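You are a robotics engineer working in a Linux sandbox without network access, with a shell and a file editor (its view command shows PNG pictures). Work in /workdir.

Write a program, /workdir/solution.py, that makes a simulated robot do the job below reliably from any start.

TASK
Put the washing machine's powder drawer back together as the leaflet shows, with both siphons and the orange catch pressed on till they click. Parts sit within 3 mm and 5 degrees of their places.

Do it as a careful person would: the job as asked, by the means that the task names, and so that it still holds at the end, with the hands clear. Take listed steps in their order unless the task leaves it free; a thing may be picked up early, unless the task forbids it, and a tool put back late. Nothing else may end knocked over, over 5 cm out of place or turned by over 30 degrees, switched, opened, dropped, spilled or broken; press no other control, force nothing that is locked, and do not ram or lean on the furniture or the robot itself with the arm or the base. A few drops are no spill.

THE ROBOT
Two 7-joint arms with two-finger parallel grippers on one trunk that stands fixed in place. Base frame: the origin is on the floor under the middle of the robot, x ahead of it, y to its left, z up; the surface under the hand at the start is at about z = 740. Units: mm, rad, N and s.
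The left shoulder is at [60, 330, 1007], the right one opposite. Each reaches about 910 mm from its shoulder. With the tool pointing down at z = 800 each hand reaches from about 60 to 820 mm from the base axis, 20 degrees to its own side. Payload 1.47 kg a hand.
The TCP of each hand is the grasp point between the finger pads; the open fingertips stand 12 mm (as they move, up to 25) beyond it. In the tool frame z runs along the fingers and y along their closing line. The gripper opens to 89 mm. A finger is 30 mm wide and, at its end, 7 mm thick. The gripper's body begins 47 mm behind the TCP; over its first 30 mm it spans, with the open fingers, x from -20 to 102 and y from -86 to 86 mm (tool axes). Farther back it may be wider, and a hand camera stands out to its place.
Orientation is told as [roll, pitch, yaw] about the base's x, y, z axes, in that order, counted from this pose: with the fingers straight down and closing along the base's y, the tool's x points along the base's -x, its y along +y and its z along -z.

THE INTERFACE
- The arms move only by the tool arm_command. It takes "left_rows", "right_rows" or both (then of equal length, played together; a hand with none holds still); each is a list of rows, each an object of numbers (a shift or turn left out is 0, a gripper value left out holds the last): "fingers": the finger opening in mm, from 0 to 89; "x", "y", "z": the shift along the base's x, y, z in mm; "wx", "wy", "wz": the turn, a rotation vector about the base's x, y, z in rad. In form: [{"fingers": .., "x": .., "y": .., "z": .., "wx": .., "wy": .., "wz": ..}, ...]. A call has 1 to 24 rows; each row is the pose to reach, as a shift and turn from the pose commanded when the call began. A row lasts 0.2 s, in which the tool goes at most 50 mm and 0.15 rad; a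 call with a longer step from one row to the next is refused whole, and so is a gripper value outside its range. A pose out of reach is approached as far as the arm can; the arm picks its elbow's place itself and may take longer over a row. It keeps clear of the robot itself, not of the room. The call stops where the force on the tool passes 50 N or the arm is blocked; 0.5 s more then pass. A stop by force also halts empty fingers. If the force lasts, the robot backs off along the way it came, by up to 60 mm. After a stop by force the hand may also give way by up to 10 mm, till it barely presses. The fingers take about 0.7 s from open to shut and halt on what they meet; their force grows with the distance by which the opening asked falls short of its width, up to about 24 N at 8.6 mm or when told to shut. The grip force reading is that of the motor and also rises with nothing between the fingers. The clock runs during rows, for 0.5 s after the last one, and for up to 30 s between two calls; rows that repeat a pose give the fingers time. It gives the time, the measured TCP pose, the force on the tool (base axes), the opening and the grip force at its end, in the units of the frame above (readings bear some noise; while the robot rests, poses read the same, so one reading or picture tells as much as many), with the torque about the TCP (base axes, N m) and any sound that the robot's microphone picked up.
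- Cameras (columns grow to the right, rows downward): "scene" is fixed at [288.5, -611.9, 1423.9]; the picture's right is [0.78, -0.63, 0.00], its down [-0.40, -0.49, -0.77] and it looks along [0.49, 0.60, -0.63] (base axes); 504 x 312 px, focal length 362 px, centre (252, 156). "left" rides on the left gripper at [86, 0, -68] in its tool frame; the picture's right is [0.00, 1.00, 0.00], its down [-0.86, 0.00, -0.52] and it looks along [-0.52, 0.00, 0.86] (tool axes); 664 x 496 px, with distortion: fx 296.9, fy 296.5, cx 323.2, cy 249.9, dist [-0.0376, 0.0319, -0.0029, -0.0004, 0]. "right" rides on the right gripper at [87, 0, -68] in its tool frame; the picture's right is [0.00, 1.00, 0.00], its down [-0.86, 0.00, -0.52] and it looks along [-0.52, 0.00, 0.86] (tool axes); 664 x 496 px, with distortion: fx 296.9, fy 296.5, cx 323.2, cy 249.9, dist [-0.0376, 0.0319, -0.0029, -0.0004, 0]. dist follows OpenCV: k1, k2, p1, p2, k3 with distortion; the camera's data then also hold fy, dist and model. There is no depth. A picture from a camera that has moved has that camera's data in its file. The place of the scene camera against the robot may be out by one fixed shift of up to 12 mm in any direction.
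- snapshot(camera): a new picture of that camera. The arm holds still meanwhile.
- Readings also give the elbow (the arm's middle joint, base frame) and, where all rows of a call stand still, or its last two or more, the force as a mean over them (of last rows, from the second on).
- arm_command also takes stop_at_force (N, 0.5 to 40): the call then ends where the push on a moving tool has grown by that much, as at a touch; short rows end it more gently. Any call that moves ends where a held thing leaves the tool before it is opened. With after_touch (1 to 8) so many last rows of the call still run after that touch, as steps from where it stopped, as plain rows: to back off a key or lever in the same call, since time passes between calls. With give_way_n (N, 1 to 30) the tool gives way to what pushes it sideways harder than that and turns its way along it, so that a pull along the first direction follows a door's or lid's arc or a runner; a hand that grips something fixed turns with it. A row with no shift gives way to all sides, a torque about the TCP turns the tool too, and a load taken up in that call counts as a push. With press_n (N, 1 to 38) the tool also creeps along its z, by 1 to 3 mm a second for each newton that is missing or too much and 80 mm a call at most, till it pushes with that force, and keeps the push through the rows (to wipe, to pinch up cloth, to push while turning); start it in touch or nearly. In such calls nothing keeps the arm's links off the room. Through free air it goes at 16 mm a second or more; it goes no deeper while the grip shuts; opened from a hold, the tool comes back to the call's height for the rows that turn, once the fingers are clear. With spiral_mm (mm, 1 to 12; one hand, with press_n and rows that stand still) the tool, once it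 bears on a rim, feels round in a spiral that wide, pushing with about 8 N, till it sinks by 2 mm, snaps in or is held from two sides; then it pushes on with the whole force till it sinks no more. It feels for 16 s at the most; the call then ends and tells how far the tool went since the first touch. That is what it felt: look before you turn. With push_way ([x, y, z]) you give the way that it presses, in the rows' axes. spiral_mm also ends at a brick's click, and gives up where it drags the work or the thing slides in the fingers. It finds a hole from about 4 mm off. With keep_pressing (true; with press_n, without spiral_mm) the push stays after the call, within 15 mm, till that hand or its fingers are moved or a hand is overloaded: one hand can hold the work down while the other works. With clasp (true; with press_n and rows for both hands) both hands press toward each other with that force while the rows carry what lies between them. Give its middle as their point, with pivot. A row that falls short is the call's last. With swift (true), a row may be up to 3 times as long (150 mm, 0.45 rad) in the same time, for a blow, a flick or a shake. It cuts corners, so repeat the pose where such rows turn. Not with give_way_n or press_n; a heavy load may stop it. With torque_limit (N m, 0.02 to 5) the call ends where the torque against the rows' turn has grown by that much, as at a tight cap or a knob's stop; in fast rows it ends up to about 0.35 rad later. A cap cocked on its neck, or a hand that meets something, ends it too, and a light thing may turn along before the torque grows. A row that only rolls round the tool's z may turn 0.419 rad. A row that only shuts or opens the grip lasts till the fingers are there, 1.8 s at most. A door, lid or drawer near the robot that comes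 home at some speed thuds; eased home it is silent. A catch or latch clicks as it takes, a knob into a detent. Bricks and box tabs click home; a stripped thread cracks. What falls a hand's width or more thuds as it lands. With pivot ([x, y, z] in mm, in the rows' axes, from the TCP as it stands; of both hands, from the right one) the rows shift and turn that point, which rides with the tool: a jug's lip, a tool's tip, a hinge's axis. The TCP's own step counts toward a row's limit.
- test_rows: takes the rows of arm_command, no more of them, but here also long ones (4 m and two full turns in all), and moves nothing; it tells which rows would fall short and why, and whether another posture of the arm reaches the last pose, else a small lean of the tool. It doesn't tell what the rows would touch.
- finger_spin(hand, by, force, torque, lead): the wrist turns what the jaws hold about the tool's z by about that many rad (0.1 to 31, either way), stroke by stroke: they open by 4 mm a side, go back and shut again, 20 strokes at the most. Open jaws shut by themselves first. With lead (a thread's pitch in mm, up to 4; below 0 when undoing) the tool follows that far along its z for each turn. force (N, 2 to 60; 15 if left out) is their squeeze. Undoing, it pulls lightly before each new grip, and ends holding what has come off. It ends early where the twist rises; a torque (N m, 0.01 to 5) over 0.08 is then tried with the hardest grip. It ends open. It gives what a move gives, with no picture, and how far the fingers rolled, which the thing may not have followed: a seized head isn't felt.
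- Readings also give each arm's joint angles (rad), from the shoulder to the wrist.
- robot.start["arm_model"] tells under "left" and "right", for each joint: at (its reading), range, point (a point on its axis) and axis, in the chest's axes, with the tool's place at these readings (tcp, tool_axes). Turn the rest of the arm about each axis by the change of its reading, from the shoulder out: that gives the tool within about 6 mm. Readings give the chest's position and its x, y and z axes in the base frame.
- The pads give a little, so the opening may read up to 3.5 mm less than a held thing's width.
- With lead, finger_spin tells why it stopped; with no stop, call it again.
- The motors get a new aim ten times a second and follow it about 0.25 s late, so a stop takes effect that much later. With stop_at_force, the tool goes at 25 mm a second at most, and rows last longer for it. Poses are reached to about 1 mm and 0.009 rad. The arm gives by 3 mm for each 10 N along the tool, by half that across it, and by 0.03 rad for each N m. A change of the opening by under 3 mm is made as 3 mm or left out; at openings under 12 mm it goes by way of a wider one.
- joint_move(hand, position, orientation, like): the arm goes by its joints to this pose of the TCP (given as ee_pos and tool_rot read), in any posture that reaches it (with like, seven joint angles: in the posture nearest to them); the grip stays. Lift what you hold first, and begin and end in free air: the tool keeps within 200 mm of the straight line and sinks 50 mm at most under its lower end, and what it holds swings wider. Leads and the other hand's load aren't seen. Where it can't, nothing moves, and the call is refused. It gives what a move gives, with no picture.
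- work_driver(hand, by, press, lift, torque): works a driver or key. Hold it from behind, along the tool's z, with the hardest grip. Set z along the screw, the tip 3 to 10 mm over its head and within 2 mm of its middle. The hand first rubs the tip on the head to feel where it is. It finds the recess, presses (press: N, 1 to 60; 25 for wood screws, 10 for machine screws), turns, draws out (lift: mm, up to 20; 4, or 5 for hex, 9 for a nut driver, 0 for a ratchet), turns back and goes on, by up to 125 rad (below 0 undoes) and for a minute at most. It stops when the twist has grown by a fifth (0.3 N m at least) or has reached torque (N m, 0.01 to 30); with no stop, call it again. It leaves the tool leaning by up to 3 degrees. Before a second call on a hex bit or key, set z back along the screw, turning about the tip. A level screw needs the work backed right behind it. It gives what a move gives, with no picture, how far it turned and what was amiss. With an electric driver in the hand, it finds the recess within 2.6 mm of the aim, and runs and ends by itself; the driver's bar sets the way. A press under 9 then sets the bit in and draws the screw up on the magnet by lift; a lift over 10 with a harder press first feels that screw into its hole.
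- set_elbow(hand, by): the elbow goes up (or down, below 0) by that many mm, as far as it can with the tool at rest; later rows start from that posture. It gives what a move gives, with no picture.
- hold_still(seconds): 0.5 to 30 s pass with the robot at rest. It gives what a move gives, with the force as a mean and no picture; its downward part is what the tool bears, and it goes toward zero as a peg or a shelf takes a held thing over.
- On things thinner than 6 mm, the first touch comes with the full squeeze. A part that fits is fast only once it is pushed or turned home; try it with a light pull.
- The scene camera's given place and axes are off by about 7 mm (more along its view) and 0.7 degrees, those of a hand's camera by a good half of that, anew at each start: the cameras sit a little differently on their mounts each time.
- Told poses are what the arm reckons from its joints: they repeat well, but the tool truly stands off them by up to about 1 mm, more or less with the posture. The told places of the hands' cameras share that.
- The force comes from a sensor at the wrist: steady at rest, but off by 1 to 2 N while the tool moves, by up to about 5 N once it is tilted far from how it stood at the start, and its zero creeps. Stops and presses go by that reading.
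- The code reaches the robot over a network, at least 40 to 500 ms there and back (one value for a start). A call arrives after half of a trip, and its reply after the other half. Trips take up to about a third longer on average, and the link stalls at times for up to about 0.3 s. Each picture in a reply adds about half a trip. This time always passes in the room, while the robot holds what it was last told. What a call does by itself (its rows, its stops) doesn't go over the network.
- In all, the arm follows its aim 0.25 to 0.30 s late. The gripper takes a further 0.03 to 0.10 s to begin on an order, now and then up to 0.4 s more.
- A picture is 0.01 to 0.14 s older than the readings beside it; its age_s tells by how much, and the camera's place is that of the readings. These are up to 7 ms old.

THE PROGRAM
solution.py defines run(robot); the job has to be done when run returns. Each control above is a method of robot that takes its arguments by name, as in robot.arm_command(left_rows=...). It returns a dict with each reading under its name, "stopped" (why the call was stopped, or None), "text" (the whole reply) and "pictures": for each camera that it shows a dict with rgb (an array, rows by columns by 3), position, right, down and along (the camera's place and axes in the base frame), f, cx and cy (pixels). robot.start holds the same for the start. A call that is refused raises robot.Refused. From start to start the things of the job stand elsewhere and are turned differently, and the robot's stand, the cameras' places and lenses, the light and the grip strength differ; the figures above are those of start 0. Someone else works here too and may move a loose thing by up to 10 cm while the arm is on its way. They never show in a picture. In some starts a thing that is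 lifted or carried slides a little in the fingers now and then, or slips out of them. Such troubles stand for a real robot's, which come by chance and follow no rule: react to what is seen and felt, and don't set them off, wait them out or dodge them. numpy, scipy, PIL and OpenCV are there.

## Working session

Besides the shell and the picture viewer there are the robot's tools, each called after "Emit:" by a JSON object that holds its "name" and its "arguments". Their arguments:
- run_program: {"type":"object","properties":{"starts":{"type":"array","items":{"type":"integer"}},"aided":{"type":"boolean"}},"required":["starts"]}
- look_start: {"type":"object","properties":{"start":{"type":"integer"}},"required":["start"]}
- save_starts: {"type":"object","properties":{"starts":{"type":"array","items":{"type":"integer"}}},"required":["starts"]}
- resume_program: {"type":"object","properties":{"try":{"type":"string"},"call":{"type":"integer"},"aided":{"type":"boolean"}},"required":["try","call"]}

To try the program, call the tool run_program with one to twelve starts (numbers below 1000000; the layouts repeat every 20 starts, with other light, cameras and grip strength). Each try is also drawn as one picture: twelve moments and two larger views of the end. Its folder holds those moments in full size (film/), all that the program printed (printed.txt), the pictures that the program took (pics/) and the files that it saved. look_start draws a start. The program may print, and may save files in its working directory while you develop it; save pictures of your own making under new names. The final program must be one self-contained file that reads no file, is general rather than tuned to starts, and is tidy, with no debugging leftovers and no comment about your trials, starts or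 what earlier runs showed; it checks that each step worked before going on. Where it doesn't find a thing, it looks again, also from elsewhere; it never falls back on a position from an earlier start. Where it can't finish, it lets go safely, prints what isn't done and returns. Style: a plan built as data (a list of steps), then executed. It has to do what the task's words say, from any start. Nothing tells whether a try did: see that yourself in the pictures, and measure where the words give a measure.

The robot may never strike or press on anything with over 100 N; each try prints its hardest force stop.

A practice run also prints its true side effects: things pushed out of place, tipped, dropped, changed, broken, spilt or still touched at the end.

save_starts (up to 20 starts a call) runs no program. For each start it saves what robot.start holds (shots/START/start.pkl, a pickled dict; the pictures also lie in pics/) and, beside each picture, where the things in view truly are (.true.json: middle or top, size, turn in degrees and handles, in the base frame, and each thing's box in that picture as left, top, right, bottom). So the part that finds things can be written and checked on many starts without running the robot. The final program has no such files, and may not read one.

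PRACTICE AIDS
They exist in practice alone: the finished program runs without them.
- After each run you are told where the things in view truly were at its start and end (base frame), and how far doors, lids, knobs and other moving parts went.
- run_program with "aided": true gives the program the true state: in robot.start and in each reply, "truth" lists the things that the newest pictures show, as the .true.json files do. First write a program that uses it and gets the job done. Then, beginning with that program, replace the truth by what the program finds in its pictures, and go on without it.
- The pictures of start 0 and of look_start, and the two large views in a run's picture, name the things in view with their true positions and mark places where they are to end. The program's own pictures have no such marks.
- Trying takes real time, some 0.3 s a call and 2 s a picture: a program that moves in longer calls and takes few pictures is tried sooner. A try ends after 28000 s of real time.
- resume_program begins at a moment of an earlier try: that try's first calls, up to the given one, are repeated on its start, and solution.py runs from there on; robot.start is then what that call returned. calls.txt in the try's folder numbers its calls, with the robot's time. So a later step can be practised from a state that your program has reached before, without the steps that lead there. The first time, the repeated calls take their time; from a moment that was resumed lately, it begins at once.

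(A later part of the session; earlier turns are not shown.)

View /workdir/runs/030_start208/film.png

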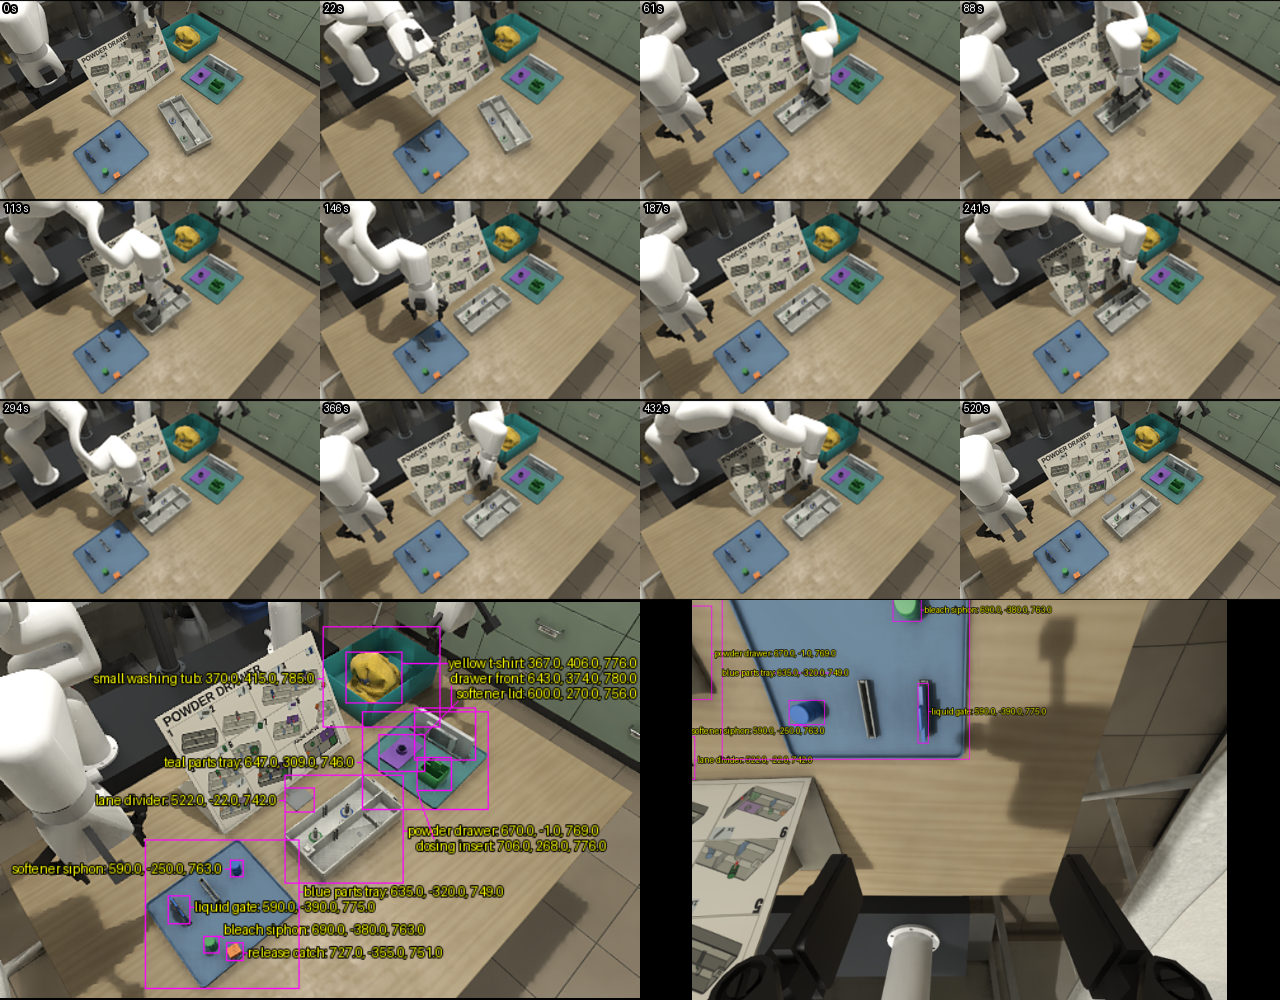

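View /workdir/runs/030_start209/film.png

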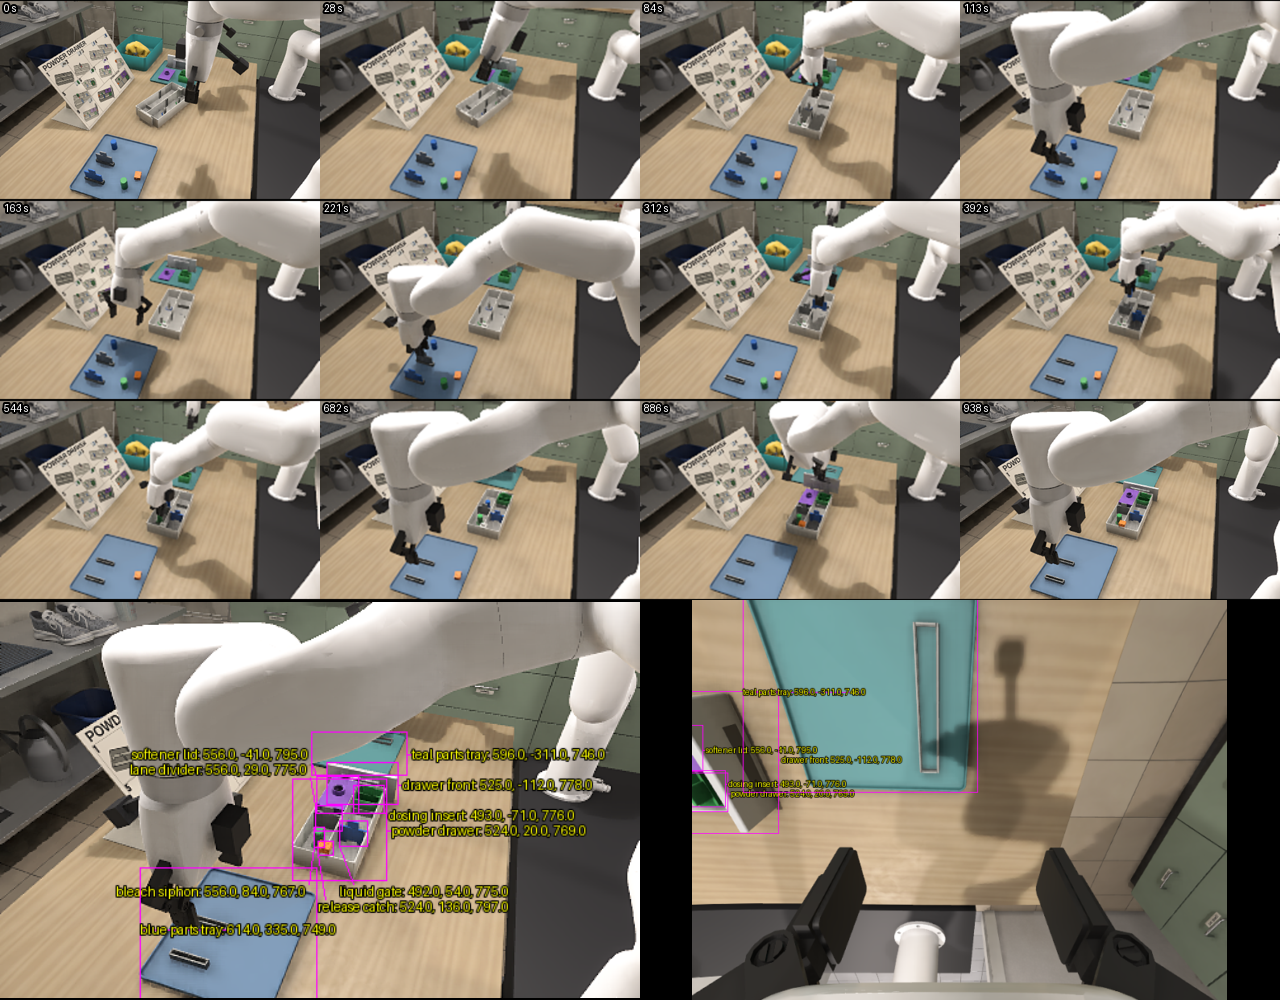

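```bash
cd /workdir && cp solution.py keep/v2.py && wc -l src/*.py && cat src/10_geometry.py src/30_hand.py
```

```text
  321 src/10_geometry.py
  364 src/20_vision.py
  208 src/30_hand.py
  190 src/40_parts.py
  286 src/50_workplace.py
  177 src/60_choices.py
  339 src/70_job.py
 1885 total
"""Puts a washing machine's powder drawer back together.

Every thing is a model of boxes and edges. Its pose comes from laying those edges on the pictures of
the hand cameras, and its boxes tell where fingers fit. The plan at the end of the file lists the steps.
"""
from dataclasses import dataclass, field
from functools import cache, cached_property, partial
from itertools import product

import cv2
import numpy as np
from scipy.spatial import cKDTree
from scipy.spatial.transform import Rotation

# ---------------------------------------------------------------- rigid poses (4 x 4, mm), single or stacked

TABLE_Z = 740.0
TRAY_Z = TABLE_Z + 4
inv = np.linalg.inv
norm = np.linalg.norm


def pose(at=(0, 0, 0), turn=(0, 0, 0)):
    at, turn = np.broadcast_arrays(np.asarray(at, float), np.asarray(turn, float))
    T = np.tile(np.eye(4), (*at.shape[:-1], 1, 1))
    T[..., :3, :3] = Rotation.from_rotvec(turn.reshape(-1, 3).copy()).as_matrix().reshape(*at.shape, 3)
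    T[..., :3, 3] = at
    return T


def shift(x=0.0, y=0.0, z=0.0):
    return pose(np.stack(np.broadcast_arrays(x, y, z), -1))


def spin(angle, axis=2):
    return pose(turn=np.multiply.outer(angle, np.eye(3)[axis]))


def apply(T, points):
    """Points (n x 3) under each of the poses, or one point under one pose."""
    moved_points = np.atleast_2d(points) @ np.swapaxes(T[..., :3, :3], -1, -2) + T[..., None, :3, 3]
    return moved_points if np.ndim(points) > 1 else moved_points[..., 0, :]


def turn_of(T):
    return Rotation.from_matrix(T[..., :3, :3]).as_rotvec()


def yaw_of(T):
    return np.arctan2(T[..., 1, 0] - T[..., 0, 1], T[..., 0, 0] + T[..., 1, 1])


def lean_of(T):
    return np.arccos(np.clip(T[..., 2, 2], -1, 1))


def wrap(angle):
    return (angle + np.pi) % (2 * np.pi) - np.pi


def unit(vector):
    return vector / (norm(vector, axis=-1, keepdims=True) + 1e-9)


def heading(angle):
    return np.stack([np.cos(angle), np.sin(angle), np.zeros_like(angle)], -1)


def facing(z, x, at=(0, 0, 0)):
    """The pose whose z axis runs along z, with its x axis as near to x as can be."""
    z, x = np.broadcast_arrays(unit(z), x)
    y, T = unit(np.cross(z, x)), pose(np.zeros(z.shape) + at)
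    T[..., :3, :3] = np.stack([np.cross(y, z), y, z], -1)
    return T


def turns(count):
    return np.arange(count) * 2 * np.pi / count


DOWN = spin(np.pi, 1)  # the tool pointing straight down
DIRECTIONS = np.array([np.sqrt(1 - z * z) * heading(2.39996 * k) + (0, 0, z)
                       for k, z in enumerate(np.linspace(-0.99, 0.99, 120))])

# ---------------------------------------------------------------- solids and shapes


class Solid:
    """Boxes (x0, x1, y0, y1, z0, z1) along the axes of one frame."""

    def __init__(self, boxes):
        self.lo, self.hi = np.array(boxes, float).reshape(-1, 3, 2).transpose(2, 0, 1)
        self.centres, self.halves = (self.lo + self.hi) / 2, (self.hi - self.lo) / 2
        self.corners = np.concatenate([np.where(c, self.lo, self.hi) for c in np.ndindex(2, 2, 2)])
        self.bounds = np.array([np.where(c, self.lo.min(0), self.hi.max(0)) for c in np.ndindex(2, 2, 2)])
        self.middle, self.radius = self.bounds.mean(0), norm(np.ptp(self.bounds, axis=0)) / 2

    @cached_property
    def hull(self):
        return Solid(np.transpose([self.lo.min(0), self.hi.max(0)]))

    def lowest(self, poses):
        return (poses[..., 2, :3] @ self.corners.T).min(-1) + poses[..., 2, 3]

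    def contains(self, points):
        return ((self.lo <= points[:, None]) & (points[:, None] <= self.hi)).all(2).any(1)

    def hides(self, eye, points):
        ray = (points - eye)[:, None]
        ray = np.where(np.abs(ray) < 1e-9, 1e-9, ray)
        a, b = (self.lo - eye) / ray, (self.hi - eye) / ray
        enter, leave = np.minimum(a, b).max(2), np.maximum(a, b).min(2)
        return ((enter < leave) & (enter < 1) & (leave > 0)).any(1)

    def gaps(self, other, poses):
        """The gap to another solid at each of its poses in this one's frame; below 0 they overlap."""
        gaps = norm(apply(poses, other.middle) - self.middle, axis=1) - self.radius - other.radius
        for fixed in (self.hull, self):
            near = np.flatnonzero(gaps < 30)
            for chunk in np.array_split(near, len(near) // 200 + 1):
                gaps[chunk] = fixed.separations(other, poses[chunk])
        return gaps

    def separations(self, other, poses):
        turn = poses[:, :3, :3]
        axes = np.swapaxes(turn, 1, 2)
        crossed = np.cross(np.eye(3)[:, None], axes[:, None]).reshape(-1, 9, 3)
        crossed = np.where(norm(crossed, axis=2, keepdims=True) > 0.01, unit(crossed), (0, 0, 1))
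        axes = np.concatenate([np.broadcast_to(np.eye(3), axes.shape), axes, crossed], 1)
        between = (axes @ np.swapaxes(apply(poses, other.centres), 1, 2))[..., None] - (axes @ self.centres.T)[:, :, None]
        reach = (np.abs(axes @ turn) @ other.halves.T)[..., None] + (np.abs(axes) @ self.halves.T)[:, :, None]
        return (np.abs(between) - reach).max(1).min((1, 2))


class Sketch:
    """Collects the boxes of a thing and points along its edges, step mm apart."""

    def __init__(self, step):
        self.step, self.rows, self.boxes = step, [], []

    def fractions(self, length):
        n = int(length / self.step + 0.63)
        return (np.arange(n) + 0.5) / max(n, 1)

    def edge(self, points, face_a, face_b, smooth=False):
        faces = [np.broadcast_to(f, points.shape) for f in (face_a, face_b)]
        self.rows.append(np.hstack([points, *faces, np.tile((smooth, self.step), (len(points), 1))]))

    def loop(self, x0, x1, y0, y1, z, r=0.0, up=1, out=1):
        """A level rectangle with corners of radius r."""
        hubs = np.array([[x1 - r, y1 - r, z], [x0 + r, y1 - r, z], [x0 + r, y0 + r, z], [x1 - r, y0 + r, z]])
        for k in range(4):
            arc = heading((k + self.fractions(r * np.pi / 2)) * np.pi / 2)
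            self.edge(hubs[k] + r * arc, (0, 0, up), arc * out)
            side, run = heading((k + 1) * np.pi / 2), hubs[(k + 1) % 4] - hubs[k]
            self.edge(hubs[k] + r * side + self.fractions(norm(run))[:, None] * run, (0, 0, up), side * out)
        return hubs

    def ring(self, x, y, r, z):
        self.loop(x - r, x + r, y - r, y + r, z, r)
        return self

    def block(self, x0, x1, y0, y1, z0, z1, r=0.0, wall=0.0, floor=0.0, foot=True):
        """An upright prism; with a wall thickness, a frame; with a floor too, an open tub."""
        hubs = self.loop(x0, x1, y0, y1, z1, r)
        if foot:
            self.loop(x0, x1, y0, y1, z0, r, up=-1)
        facets = 8 if r else 1
        drop = self.fractions(z1 - z0)[:, None] * (0, 0, z0 - z1)
        for k in range(4 * facets):
            a, mid, b = heading((k + np.array([0, 0.5, 1])) * np.pi / 2 / facets)
            self.edge(hubs[k // facets] + r * mid + drop, a, b, r > 0)
        if wall:
            self.loop(x0 + wall, x1 - wall, y0 + wall, y1 - wall, z1, max(r - wall, 0), out=-1)
            xa, xb, ya, yb = x0 + 0.3 * r, x1 - 0.3 * r, y0 + 0.3 * r, y1 - 0.3 * r
            self.boxes += [(x0, x0 + wall, ya, yb, z0, z1), (x1 - wall, x1, ya, yb, z0, z1),
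                           (xa, xb, y0, y0 + wall, z0, z1), (xa, xb, y1 - wall, y1, z0, z1)]
            self.boxes += [(xa, xb, ya, yb, z0, z0 + floor)] if floor else []
        else:
            insets = ((0.03, 0.76), (0.3, 0.3), (0.76, 0.03)) if r else ((0, 0),)
            self.boxes += [(x0 + a * r, x1 - a * r, y0 + b * r, y1 - b * r, z0, z1) for a, b in insets]
        return self

    def rod(self, x, y, r, z0, z1, foot=True):
        return self.block(x - r, x + r, y - r, y + r, z0, z1, r, foot=foot)

    def shape(self):
        return Shape(self.boxes, np.vstack(self.rows))


class Shape(Solid):
    """A solid with the edges that a camera sees of it: none that lie inside it or flush between two boxes."""

    def __init__(self, boxes, rows):
        super().__init__(boxes)
        self.boxes, self.rows = np.array(boxes), rows
        P, a, b = rows[:, :3], rows[:, 3:6], rows[:, 6:9]
        past_a, past_b, past_both = (self.contains(P + 0.3 * d) for d in (a - b, b - a, a + b))
        real = np.where(past_both, past_a != past_b, past_a == past_b)
        outward = np.where((past_both & past_a)[:, None], b - a, np.where((past_both & past_b)[:, None], a - b, a + b))
        self.points, self.lifted, self.face_a, self.face_b = P[real], (P + 0.25 * outward)[real], a[real], b[real]
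        self.along, self.smooth, self.spacing = unit(np.cross(a, b))[real], rows[real, 9] > 0, rows[real, 10]

    def plus(self, other, at):
        """This shape with another one fixed to it."""
        return Shape(np.vstack([self.boxes, other.boxes + np.repeat(at, 2)]),
                     np.vstack([self.rows, other.rows + np.pad(at, (0, 8))]))

    def visible(self, eye):
        """Indices of the edge points that show from the eye."""
        ray = eye - self.points
        a, b = (ray * self.face_a).sum(1) > 0, (ray * self.face_b).sum(1) > 0
        index = np.flatnonzero(np.where(self.smooth, a != b, a | b))
        return index[~self.hides(eye, self.lifted[index])]

    @cached_property
    def filling(self):
        """Points spread through the inside."""
        rng, volume = np.random.default_rng(0), self.halves.prod(1)
        box = rng.choice(len(volume), 24, p=volume / volume.sum())
        return self.centres[box] + self.halves[box] * rng.uniform(-0.8, 0.8, (24, 3))

    @cached_property
    def outlines(self):
        """For each of DIRECTIONS, edge points spread evenly over the outline seen from there."""
        table = []
        for direction in DIRECTIONS:
            index = self.visible(self.middle + (300 + 2 * self.radius) * direction)
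            run = np.cumsum(self.spacing[index] * norm(np.cross(self.along[index], direction), axis=1))
            table.append(index[np.searchsorted(run, (np.arange(40) + 0.5) / 40 * run[-1])])
        return np.array(table)


LANE_Y = 31.75


def drawer_shape():
    """The origin is under the middle of its body; x runs toward the rail for the front."""
    s = Sketch(4).block(-124.8, 124.8, -64.75, 64.75, 0, 49.7, r=5, wall=2.5, floor=3.7, foot=False)
    s.block(-99, 122.3, -1.4, 1.4, 2.5, 49.8, foot=False)
    s.boxes.append((63, 66, -62, -1.4, 0, 25))
    s.step = 2.5
    s.block(-124.9, -99, -11.9, 11.9, 44.8, 49.8, foot=False)
    s.loop(-115.85, -108.15, -5.85, 5.85, 58.1)
    s.boxes.append((-116, -108, -6, 6, 49.8, 58))
    s.block(124.8, 129.1, -29.8, 29.8, 8, 49.8, foot=False).block(129.2, 133.3, -40, 40, 8, 47.3)
    for x, side in ((-5, 1), (-30, -1)):
        for lane_edge, (x0, x1) in product(((1.4, 6.1), (57.5, 62.25)), ((2.5, 5.8), (-5.8, -2.5))):
            s.block(x + x0, x + x1, *sorted(np.multiply(lane_edge, side)), 2.5, 42.3, foot=False)
    for x in (-60, 40):
        s.step = 3
        s.ring(x, LANE_Y, 15, 4).rod(x, LANE_Y, 11.5, 2.5, 8, foot=False)
        s.step = 1.5
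        s.rod(x, LANE_Y, 4.05, 8, 40.1, foot=False).ring(x, LANE_Y, 2.9, 40.1)
    return s.shape()


def plate_shape(notch=0.0):
    s = Sketch(1.5).block(-2.05, 2.05, -29.5, 29.5, 0.4 + notch, 43.8)
    if notch:
        s.block(-2.05, 2.05, -29.5, -12, 0.4, 0.4 + notch).block(-2.05, 2.05, 12, 29.5, 0.4, 0.4 + notch)
    return s.block(-1.9, 1.9, -11.3, 11.3, 43.8, 61.4, foot=False).shape()


def siphon_shape():
    return Sketch(1.5).rod(0, 0, 10.5, 0.3, 37.5).ring(0, 0, 10.6, 34).shape()


def insert_shape():
    s = Sketch(2).block(-27.45, 27.45, -29.2, 29.2, 0.9, 39.7, r=4.3, wall=2.45, floor=2.45)
    s.block(-2, 2, -26.75, 26.75, 3.35, 39.7, foot=False)
    return s.block(-2, 2, -12.4, 12.4, 39.7, 63.1, foot=False).shape()


def lid_shape():
    s = Sketch(2).block(-54.9, 54.9, -31.5, 31.5, 8, 10.8).rod(0, 0, 14.5, 10.8, 24).ring(0, 0, 11, 24.35)
    return s.block(-53.3, 53.3, -28.85, 28.85, 0, 8).shape()


def catch_shape():
    return Sketch(1.2).block(-10.05, 10.05, -12, 12, 0, 13.7).shape()


def front_shape():
    s = Sketch(2.5).block(-1.7, 10, -84.7, 84.7, 1.2, 70.8, r=1.5).block(-10.35, -1.7, -46, 46, 49, 54.6)
    s.block(9, 10.4, -50, 50, 10, 31.3)
    return s.block(-10.35, -1.7, -46, -30.9, 2.7, 49).block(-10.35, -1.7, 30.9, 46, 2.7, 49).shape()


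def tray_shape(half_depth, holders):
    s = Sketch(4).block(-120, 120, -half_depth, half_depth, 0, 10, r=12, wall=2.5, floor=4, foot=False)
    s.step = 6
    for x, y, half_x, half_y, top in holders:
        s.block(x - half_x, x + half_x, y - half_y, y + half_y, 4, top, wall=2)
    return s.shape()


def tip_depth(opening):
    """How far the fingertips stand beyond the TCP."""
    return np.interp(opening, (0, 12, 22, 35, 50, 70, 89), (24.5, 25.2, 25.2, 24.4, 22.5, 18.6, 12.3))


def finger_boxes(opening, margin=0.0):
    tip, y = tip_depth(opening), opening / 2
    links = [(15, y, y + 7.5, tip - 40, tip), (9, y, y + 12.7, tip - 40, tip - 12), (16.5, y - 1, y + 14.5, tip - 56, tip - 38),
             (9, y, y + 23, -60, tip - 47), (9, y, y + 48, -60, tip - 53), (17, min(y, 10), y + 15, -60, tip - 54)]
    boxes = [(-x, x, *sorted((side * y0, side * y1)), z0, z1) for x, y0, y1, z0, z1 in links for side in (-1, 1)]
    return np.array(boxes + [(-21, 38, -86, 86, -77, -47)]) + np.tile((-margin, margin), 3)


@cache
def gripper(opening, wider):
    """The fingers as they sweep between two openings, the gripper's body, its camera and the wrist."""
    a, b = finger_boxes(opening), finger_boxes(wider)
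    body = [(-38, 38, -86, 86, -110, -77), (30, 112, -24, 24, -115, -47), (-50, 50, -60, 60, -150, -110),
            (-72, 72, -72, 72, -310, -150)]
    return Solid(np.vstack([np.where([True, False] * 3, np.minimum(a, b), np.maximum(a, b)), body]))


FOREARM = Solid([(-58, 58, -58, 58, -58, 350)])

# ---------------------------------------------------------------- the hands

OUT_OF_REACH = "out of reach"


class Trouble(Exception):
    """Something did not go as it should."""


class Hopeless(Trouble):
    """Trying again would not help."""


class Hand:
    """One arm with its gripper, its camera and what it holds."""

    def __init__(self, robot, name):
        self.robot, self.name, self.side = robot, name, 1 if name == "left" else -1
        self.reading, self.mount_error = robot.start, np.eye(4)
        self.load, self.grip, self.snaps = None, None, 0
        self.T = self.read_pose()
        self.mounts = [inv(self.T) @ View(robot.start["pictures"][name], self).told]
        joints = np.array(robot.start["arm_model"][name]["point"]) + robot.start["chest position"]
        self.shoulder = joints[0]
        self.upper_arm, self.forearm = norm(joints[3] - joints[0]), norm(joints[5] - joints[3])
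        wrist = apply(inv(self.T), joints[5])
        self.wrist_back, self.wrist_aside = -wrist[2], norm(wrist[:2])
        self.yaw = self.unwrapped_yaw(self.T)

    def read(self, what):
        return self.reading[f"{self.name}_{what}"]

    def read_pose(self):
        return pose(self.read("ee_pos"), Rotation.from_euler("xyz", self.read("tool_rot")).as_rotvec()) @ DOWN

    @property
    def opening(self):
        return self.read("width")

    @property
    def solid(self):
        return gripper(round(self.opening), round(self.opening))

    @property
    def wound(self):
        """Whether the arm has strayed far from its posture with the elbow up."""
        swing, lift, twist, _, roll = self.read("joint angles")[:5]
        swivel = abs(swing + self.side * self.bearing(self.T))
        return swivel > (1.4 if lift > 0 else 0.9) or abs(twist) > 2.1 or abs(roll) > 1.3

    @property
    def mount(self):
        """The camera's told place in the tool frame, as a mean over all pictures."""
        mounts = np.array(self.mounts)
        return pose(mounts[:, :3, 3].mean(0), Rotation.from_matrix(mounts[:, :3, :3]).mean().as_rotvec())

    # ---- the arm's posture at poses of the tool, taking the elbow to be up

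    def wrist(self, T):
        along = T[..., :3, 2]
        behind = T[..., :3, 3] - self.wrist_back * along
        return behind + self.wrist_aside * unit(np.cross(along, np.cross(self.shoulder - behind, along)))

    def forearm_pose(self, T):
        wrist = self.wrist(T)
        span = norm(self.shoulder - wrist, axis=-1)
        cosine = (span ** 2 + self.forearm ** 2 - self.upper_arm ** 2) / (2 * span * self.forearm)
        return facing(self.shoulder - wrist, (0, 0, 1), wrist) @ spin(np.arccos(cosine.clip(-1, 1)), 1)

    def spare_reach(self, T):
        return self.upper_arm + self.forearm - norm(self.wrist(T) - self.shoulder, axis=-1)

    def bearing(self, T):
        out = T[..., :3, 3] - 0.5 * self.wrist_back * T[..., :3, 2] - self.shoulder
        return np.arctan2(out[..., 1], out[..., 0])

    def wrist_roll(self, T):
        """The last joint's angle: 0 in the middle of its range, about pi at its stops."""
        return wrap(yaw_of(T @ DOWN) - self.bearing(T) - np.pi)

    def unwrapped_yaw(self, T):
        return self.bearing(T) + self.wrist_roll(T) + np.pi

    def strain(self, T, max_lean=1.1):
        """How awkward the poses are; infinite beyond the arm's range."""
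        spare, lean = self.spare_reach(T), lean_of(T @ DOWN)
        roll = np.abs(self.wrist_roll(T)) + 0.7 * lean
        cost = (45 - spare).clip(0) + 3 * roll + 25 * (roll - 2.1).clip(0) + 25 * lean + 25 * lean ** 2
        cramped = (spare > 390) | (self.wrist(T)[..., 0] < 170)
        return np.where((spare > 10) & ~cramped & (roll < 2.7) & (lean < max_lean), cost, np.inf)

    def raised(self, T, height):
        """The pose lifted to at least that height, and drawn in where it would be out of reach."""
        T = shift(z=max(height - T[2, 3], 0)) @ T
        return pose(unit(self.shoulder - self.wrist(T)) * (1, 1, 0) * 1.2 * max(6 - self.spare_reach(T), 0)) @ T

    def aimed(self, spot, distance, yaw, slant):
        """The tool's pose whose camera looks at a spot along yaw, slant rad off straight down."""
        mount = self.mount
        T = spin(yaw) @ spin(np.arcsin(-mount[0, 2]) - slant, 1) @ DOWN
        camera = T @ mount
        T[..., :3, 3] = spot - np.asarray(distance)[..., None] * camera[..., :3, 2] - camera[..., :3, 3]
        return T

    # ---- moving

    def path(self, waypoints, step, turn_step, start=None):
        """Poses and yaws along straight lines through the waypoints, turning the way that the wrist allows."""
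        T, yaw = (self.T, self.yaw) if start is None else (start, self.yaw)
        poses, yaws = [], []
        for goal in waypoints:
            nearest = yaw + wrap(yaw_of(goal @ DOWN) - yaw)
            goal_yaw = nearest if abs(nearest - yaw) < 0.1 else self.unwrapped_yaw(goal)
            lean, goal_lean = turn_of(T @ DOWN @ spin(-yaw)), turn_of(goal @ DOWN @ spin(-goal_yaw))
            way, turn = goal[:3, 3] - T[:3, 3], np.hypot(goal_yaw - yaw, norm(goal_lean - lean))
            n = int(max(norm(way) / step, turn / turn_step)) + 1
            t = np.arange(1, n + 1)[:, None] / n
            yaws.append(yaw + t[:, 0] * (goal_yaw - yaw))
            poses.append(pose(T[:3, 3] + t * way, lean + t * (goal_lean - lean)) @ spin(yaws[-1]) @ DOWN)
            T, yaw = goal, goal_yaw
        return np.concatenate(poses), np.concatenate(yaws)

    def rows(self, poses):
        turned = [np.zeros(3)]
        for turn in turn_of(poses @ inv(self.T)):
            turned.append(min(turn, turn - 2 * np.pi * unit(turn), key=lambda r: norm(r - turned[-1])))
        table = np.hstack([poses[:, :3, 3] - self.T[:3, 3], turned[1:]])
        return [dict(zip(("x", "y", "z", "wx", "wy", "wz"), row)) for row in table.tolist()]

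    def can_follow(self, waypoints):
        rows = self.rows(self.path(waypoints, 200, 0.6)[0][:24])
        return "fall short" not in self.robot.test_rows(**{f"{self.name}_rows": rows})["text"]

    def arrive(self, T, yaw):
        self.T, self.yaw = T, yaw + wrap(yaw_of(T @ DOWN) - yaw)
        if self.load:
            self.load.T = T @ inv(self.grip["G"])

    def command(self, rows, **options):
        self.reading = self.robot.arm_command(**{f"{self.name}_rows": rows}, **options)
        self.snaps += any(word in str(self.reading.get("heard")) for word in ("snap", "click"))
        return self.reading

    def move(self, *waypoints, fingers=None, step=None, rest=0, **options):
        """Goes through the waypoints. Returns why it stopped short, or None."""
        poses, yaws = self.path(waypoints, step or (16 if self.load else 40), 0.1 if self.load else 0.13)
        poses, yaws = (np.concatenate([a, a[-1:].repeat(rest, 0)]) for a in (poses, yaws))
        for leg in np.array_split(np.arange(len(poses)), (len(poses) + 23) // 24):
            rows = self.rows(poses[leg])
            if fingers is not None:
                rows[0]["fingers"] = float(fingers)
            reply = self.command(rows, **options)
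            stop = reply["stopped"] or (OUT_OF_REACH if OUT_OF_REACH in reply["text"] else None)
            if stop or "press_n" in options:
                reached = self.read_pose()
                self.arrive(reached, yaws[leg][norm(poses[leg] - reached, axis=(1, 2)).argmin()])
            else:
                self.arrive(poses[leg[-1]], yaws[leg[-1]])
            self.check_load()
            if stop:
                return stop
        return None

    def go(self, *waypoints, **options):
        stop = self.move(*waypoints, **options)
        if stop:
            raise Trouble(f"the {self.name} hand stopped: {stop}")

    def check_load(self):
        if self.load and ("left the tool" in self.reading["text"] or self.opening < 0.4 * self.grip["width"]):
            load, self.load = self.load, None
            load.lost = True
            raise Trouble(f"the {load.name} slipped out of the {self.name} hand")

    def unfold(self, target):
        """Goes to the target by the joints, into the posture with the elbow up."""
        like = [-self.side * self.bearing(target), 0.2, 0, 1.5, 0, 1.2, self.side * self.wrist_roll(target)]
        self.reading = self.robot.joint_move(
            hand=self.name, position=target[:3, 3].tolist(), like=[float(q) for q in like],
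            orientation=Rotation.from_matrix((target @ DOWN)[:3, :3]).as_euler("xyz").tolist())
        self.arrive(self.read_pose(), self.unwrapped_yaw(target))

    def set_fingers(self, opening):
        self.command([{"fingers": float(opening)}])

    def close_on(self, thing, grip):
        self.set_fingers(0)
        if not grip["width"] - min(4.5, 0.6 * grip["width"]) < self.opening < grip["width"] + 2.5:
            self.set_fingers(grip["opening"])
            thing.lost = True
            raise Trouble(f"the {self.name} hand missed the {thing.name}")
        self.load, self.grip = thing, grip.copy()
        self.arrive(self.T, self.yaw)

    def let_go(self, back=50):
        self.load = None
        self.set_fingers(self.grip["opening"])
        self.move(self.raised(self.T @ shift(z=-back), 0), step=10)

    def look(self):
        """Takes a picture; the camera's told place also gives the tool's pose more finely than its reading."""
        view = View(self.robot.snapshot(camera=self.name)["pictures"][self.name], self)
        self.mounts.append(inv(self.read_pose()) @ view.told)
        self.arrive(view.told @ inv(self.mount), self.yaw)
        view.screens.append((self.T, Solid(finger_boxes(self.opening, margin=0.7))))
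        return view
```

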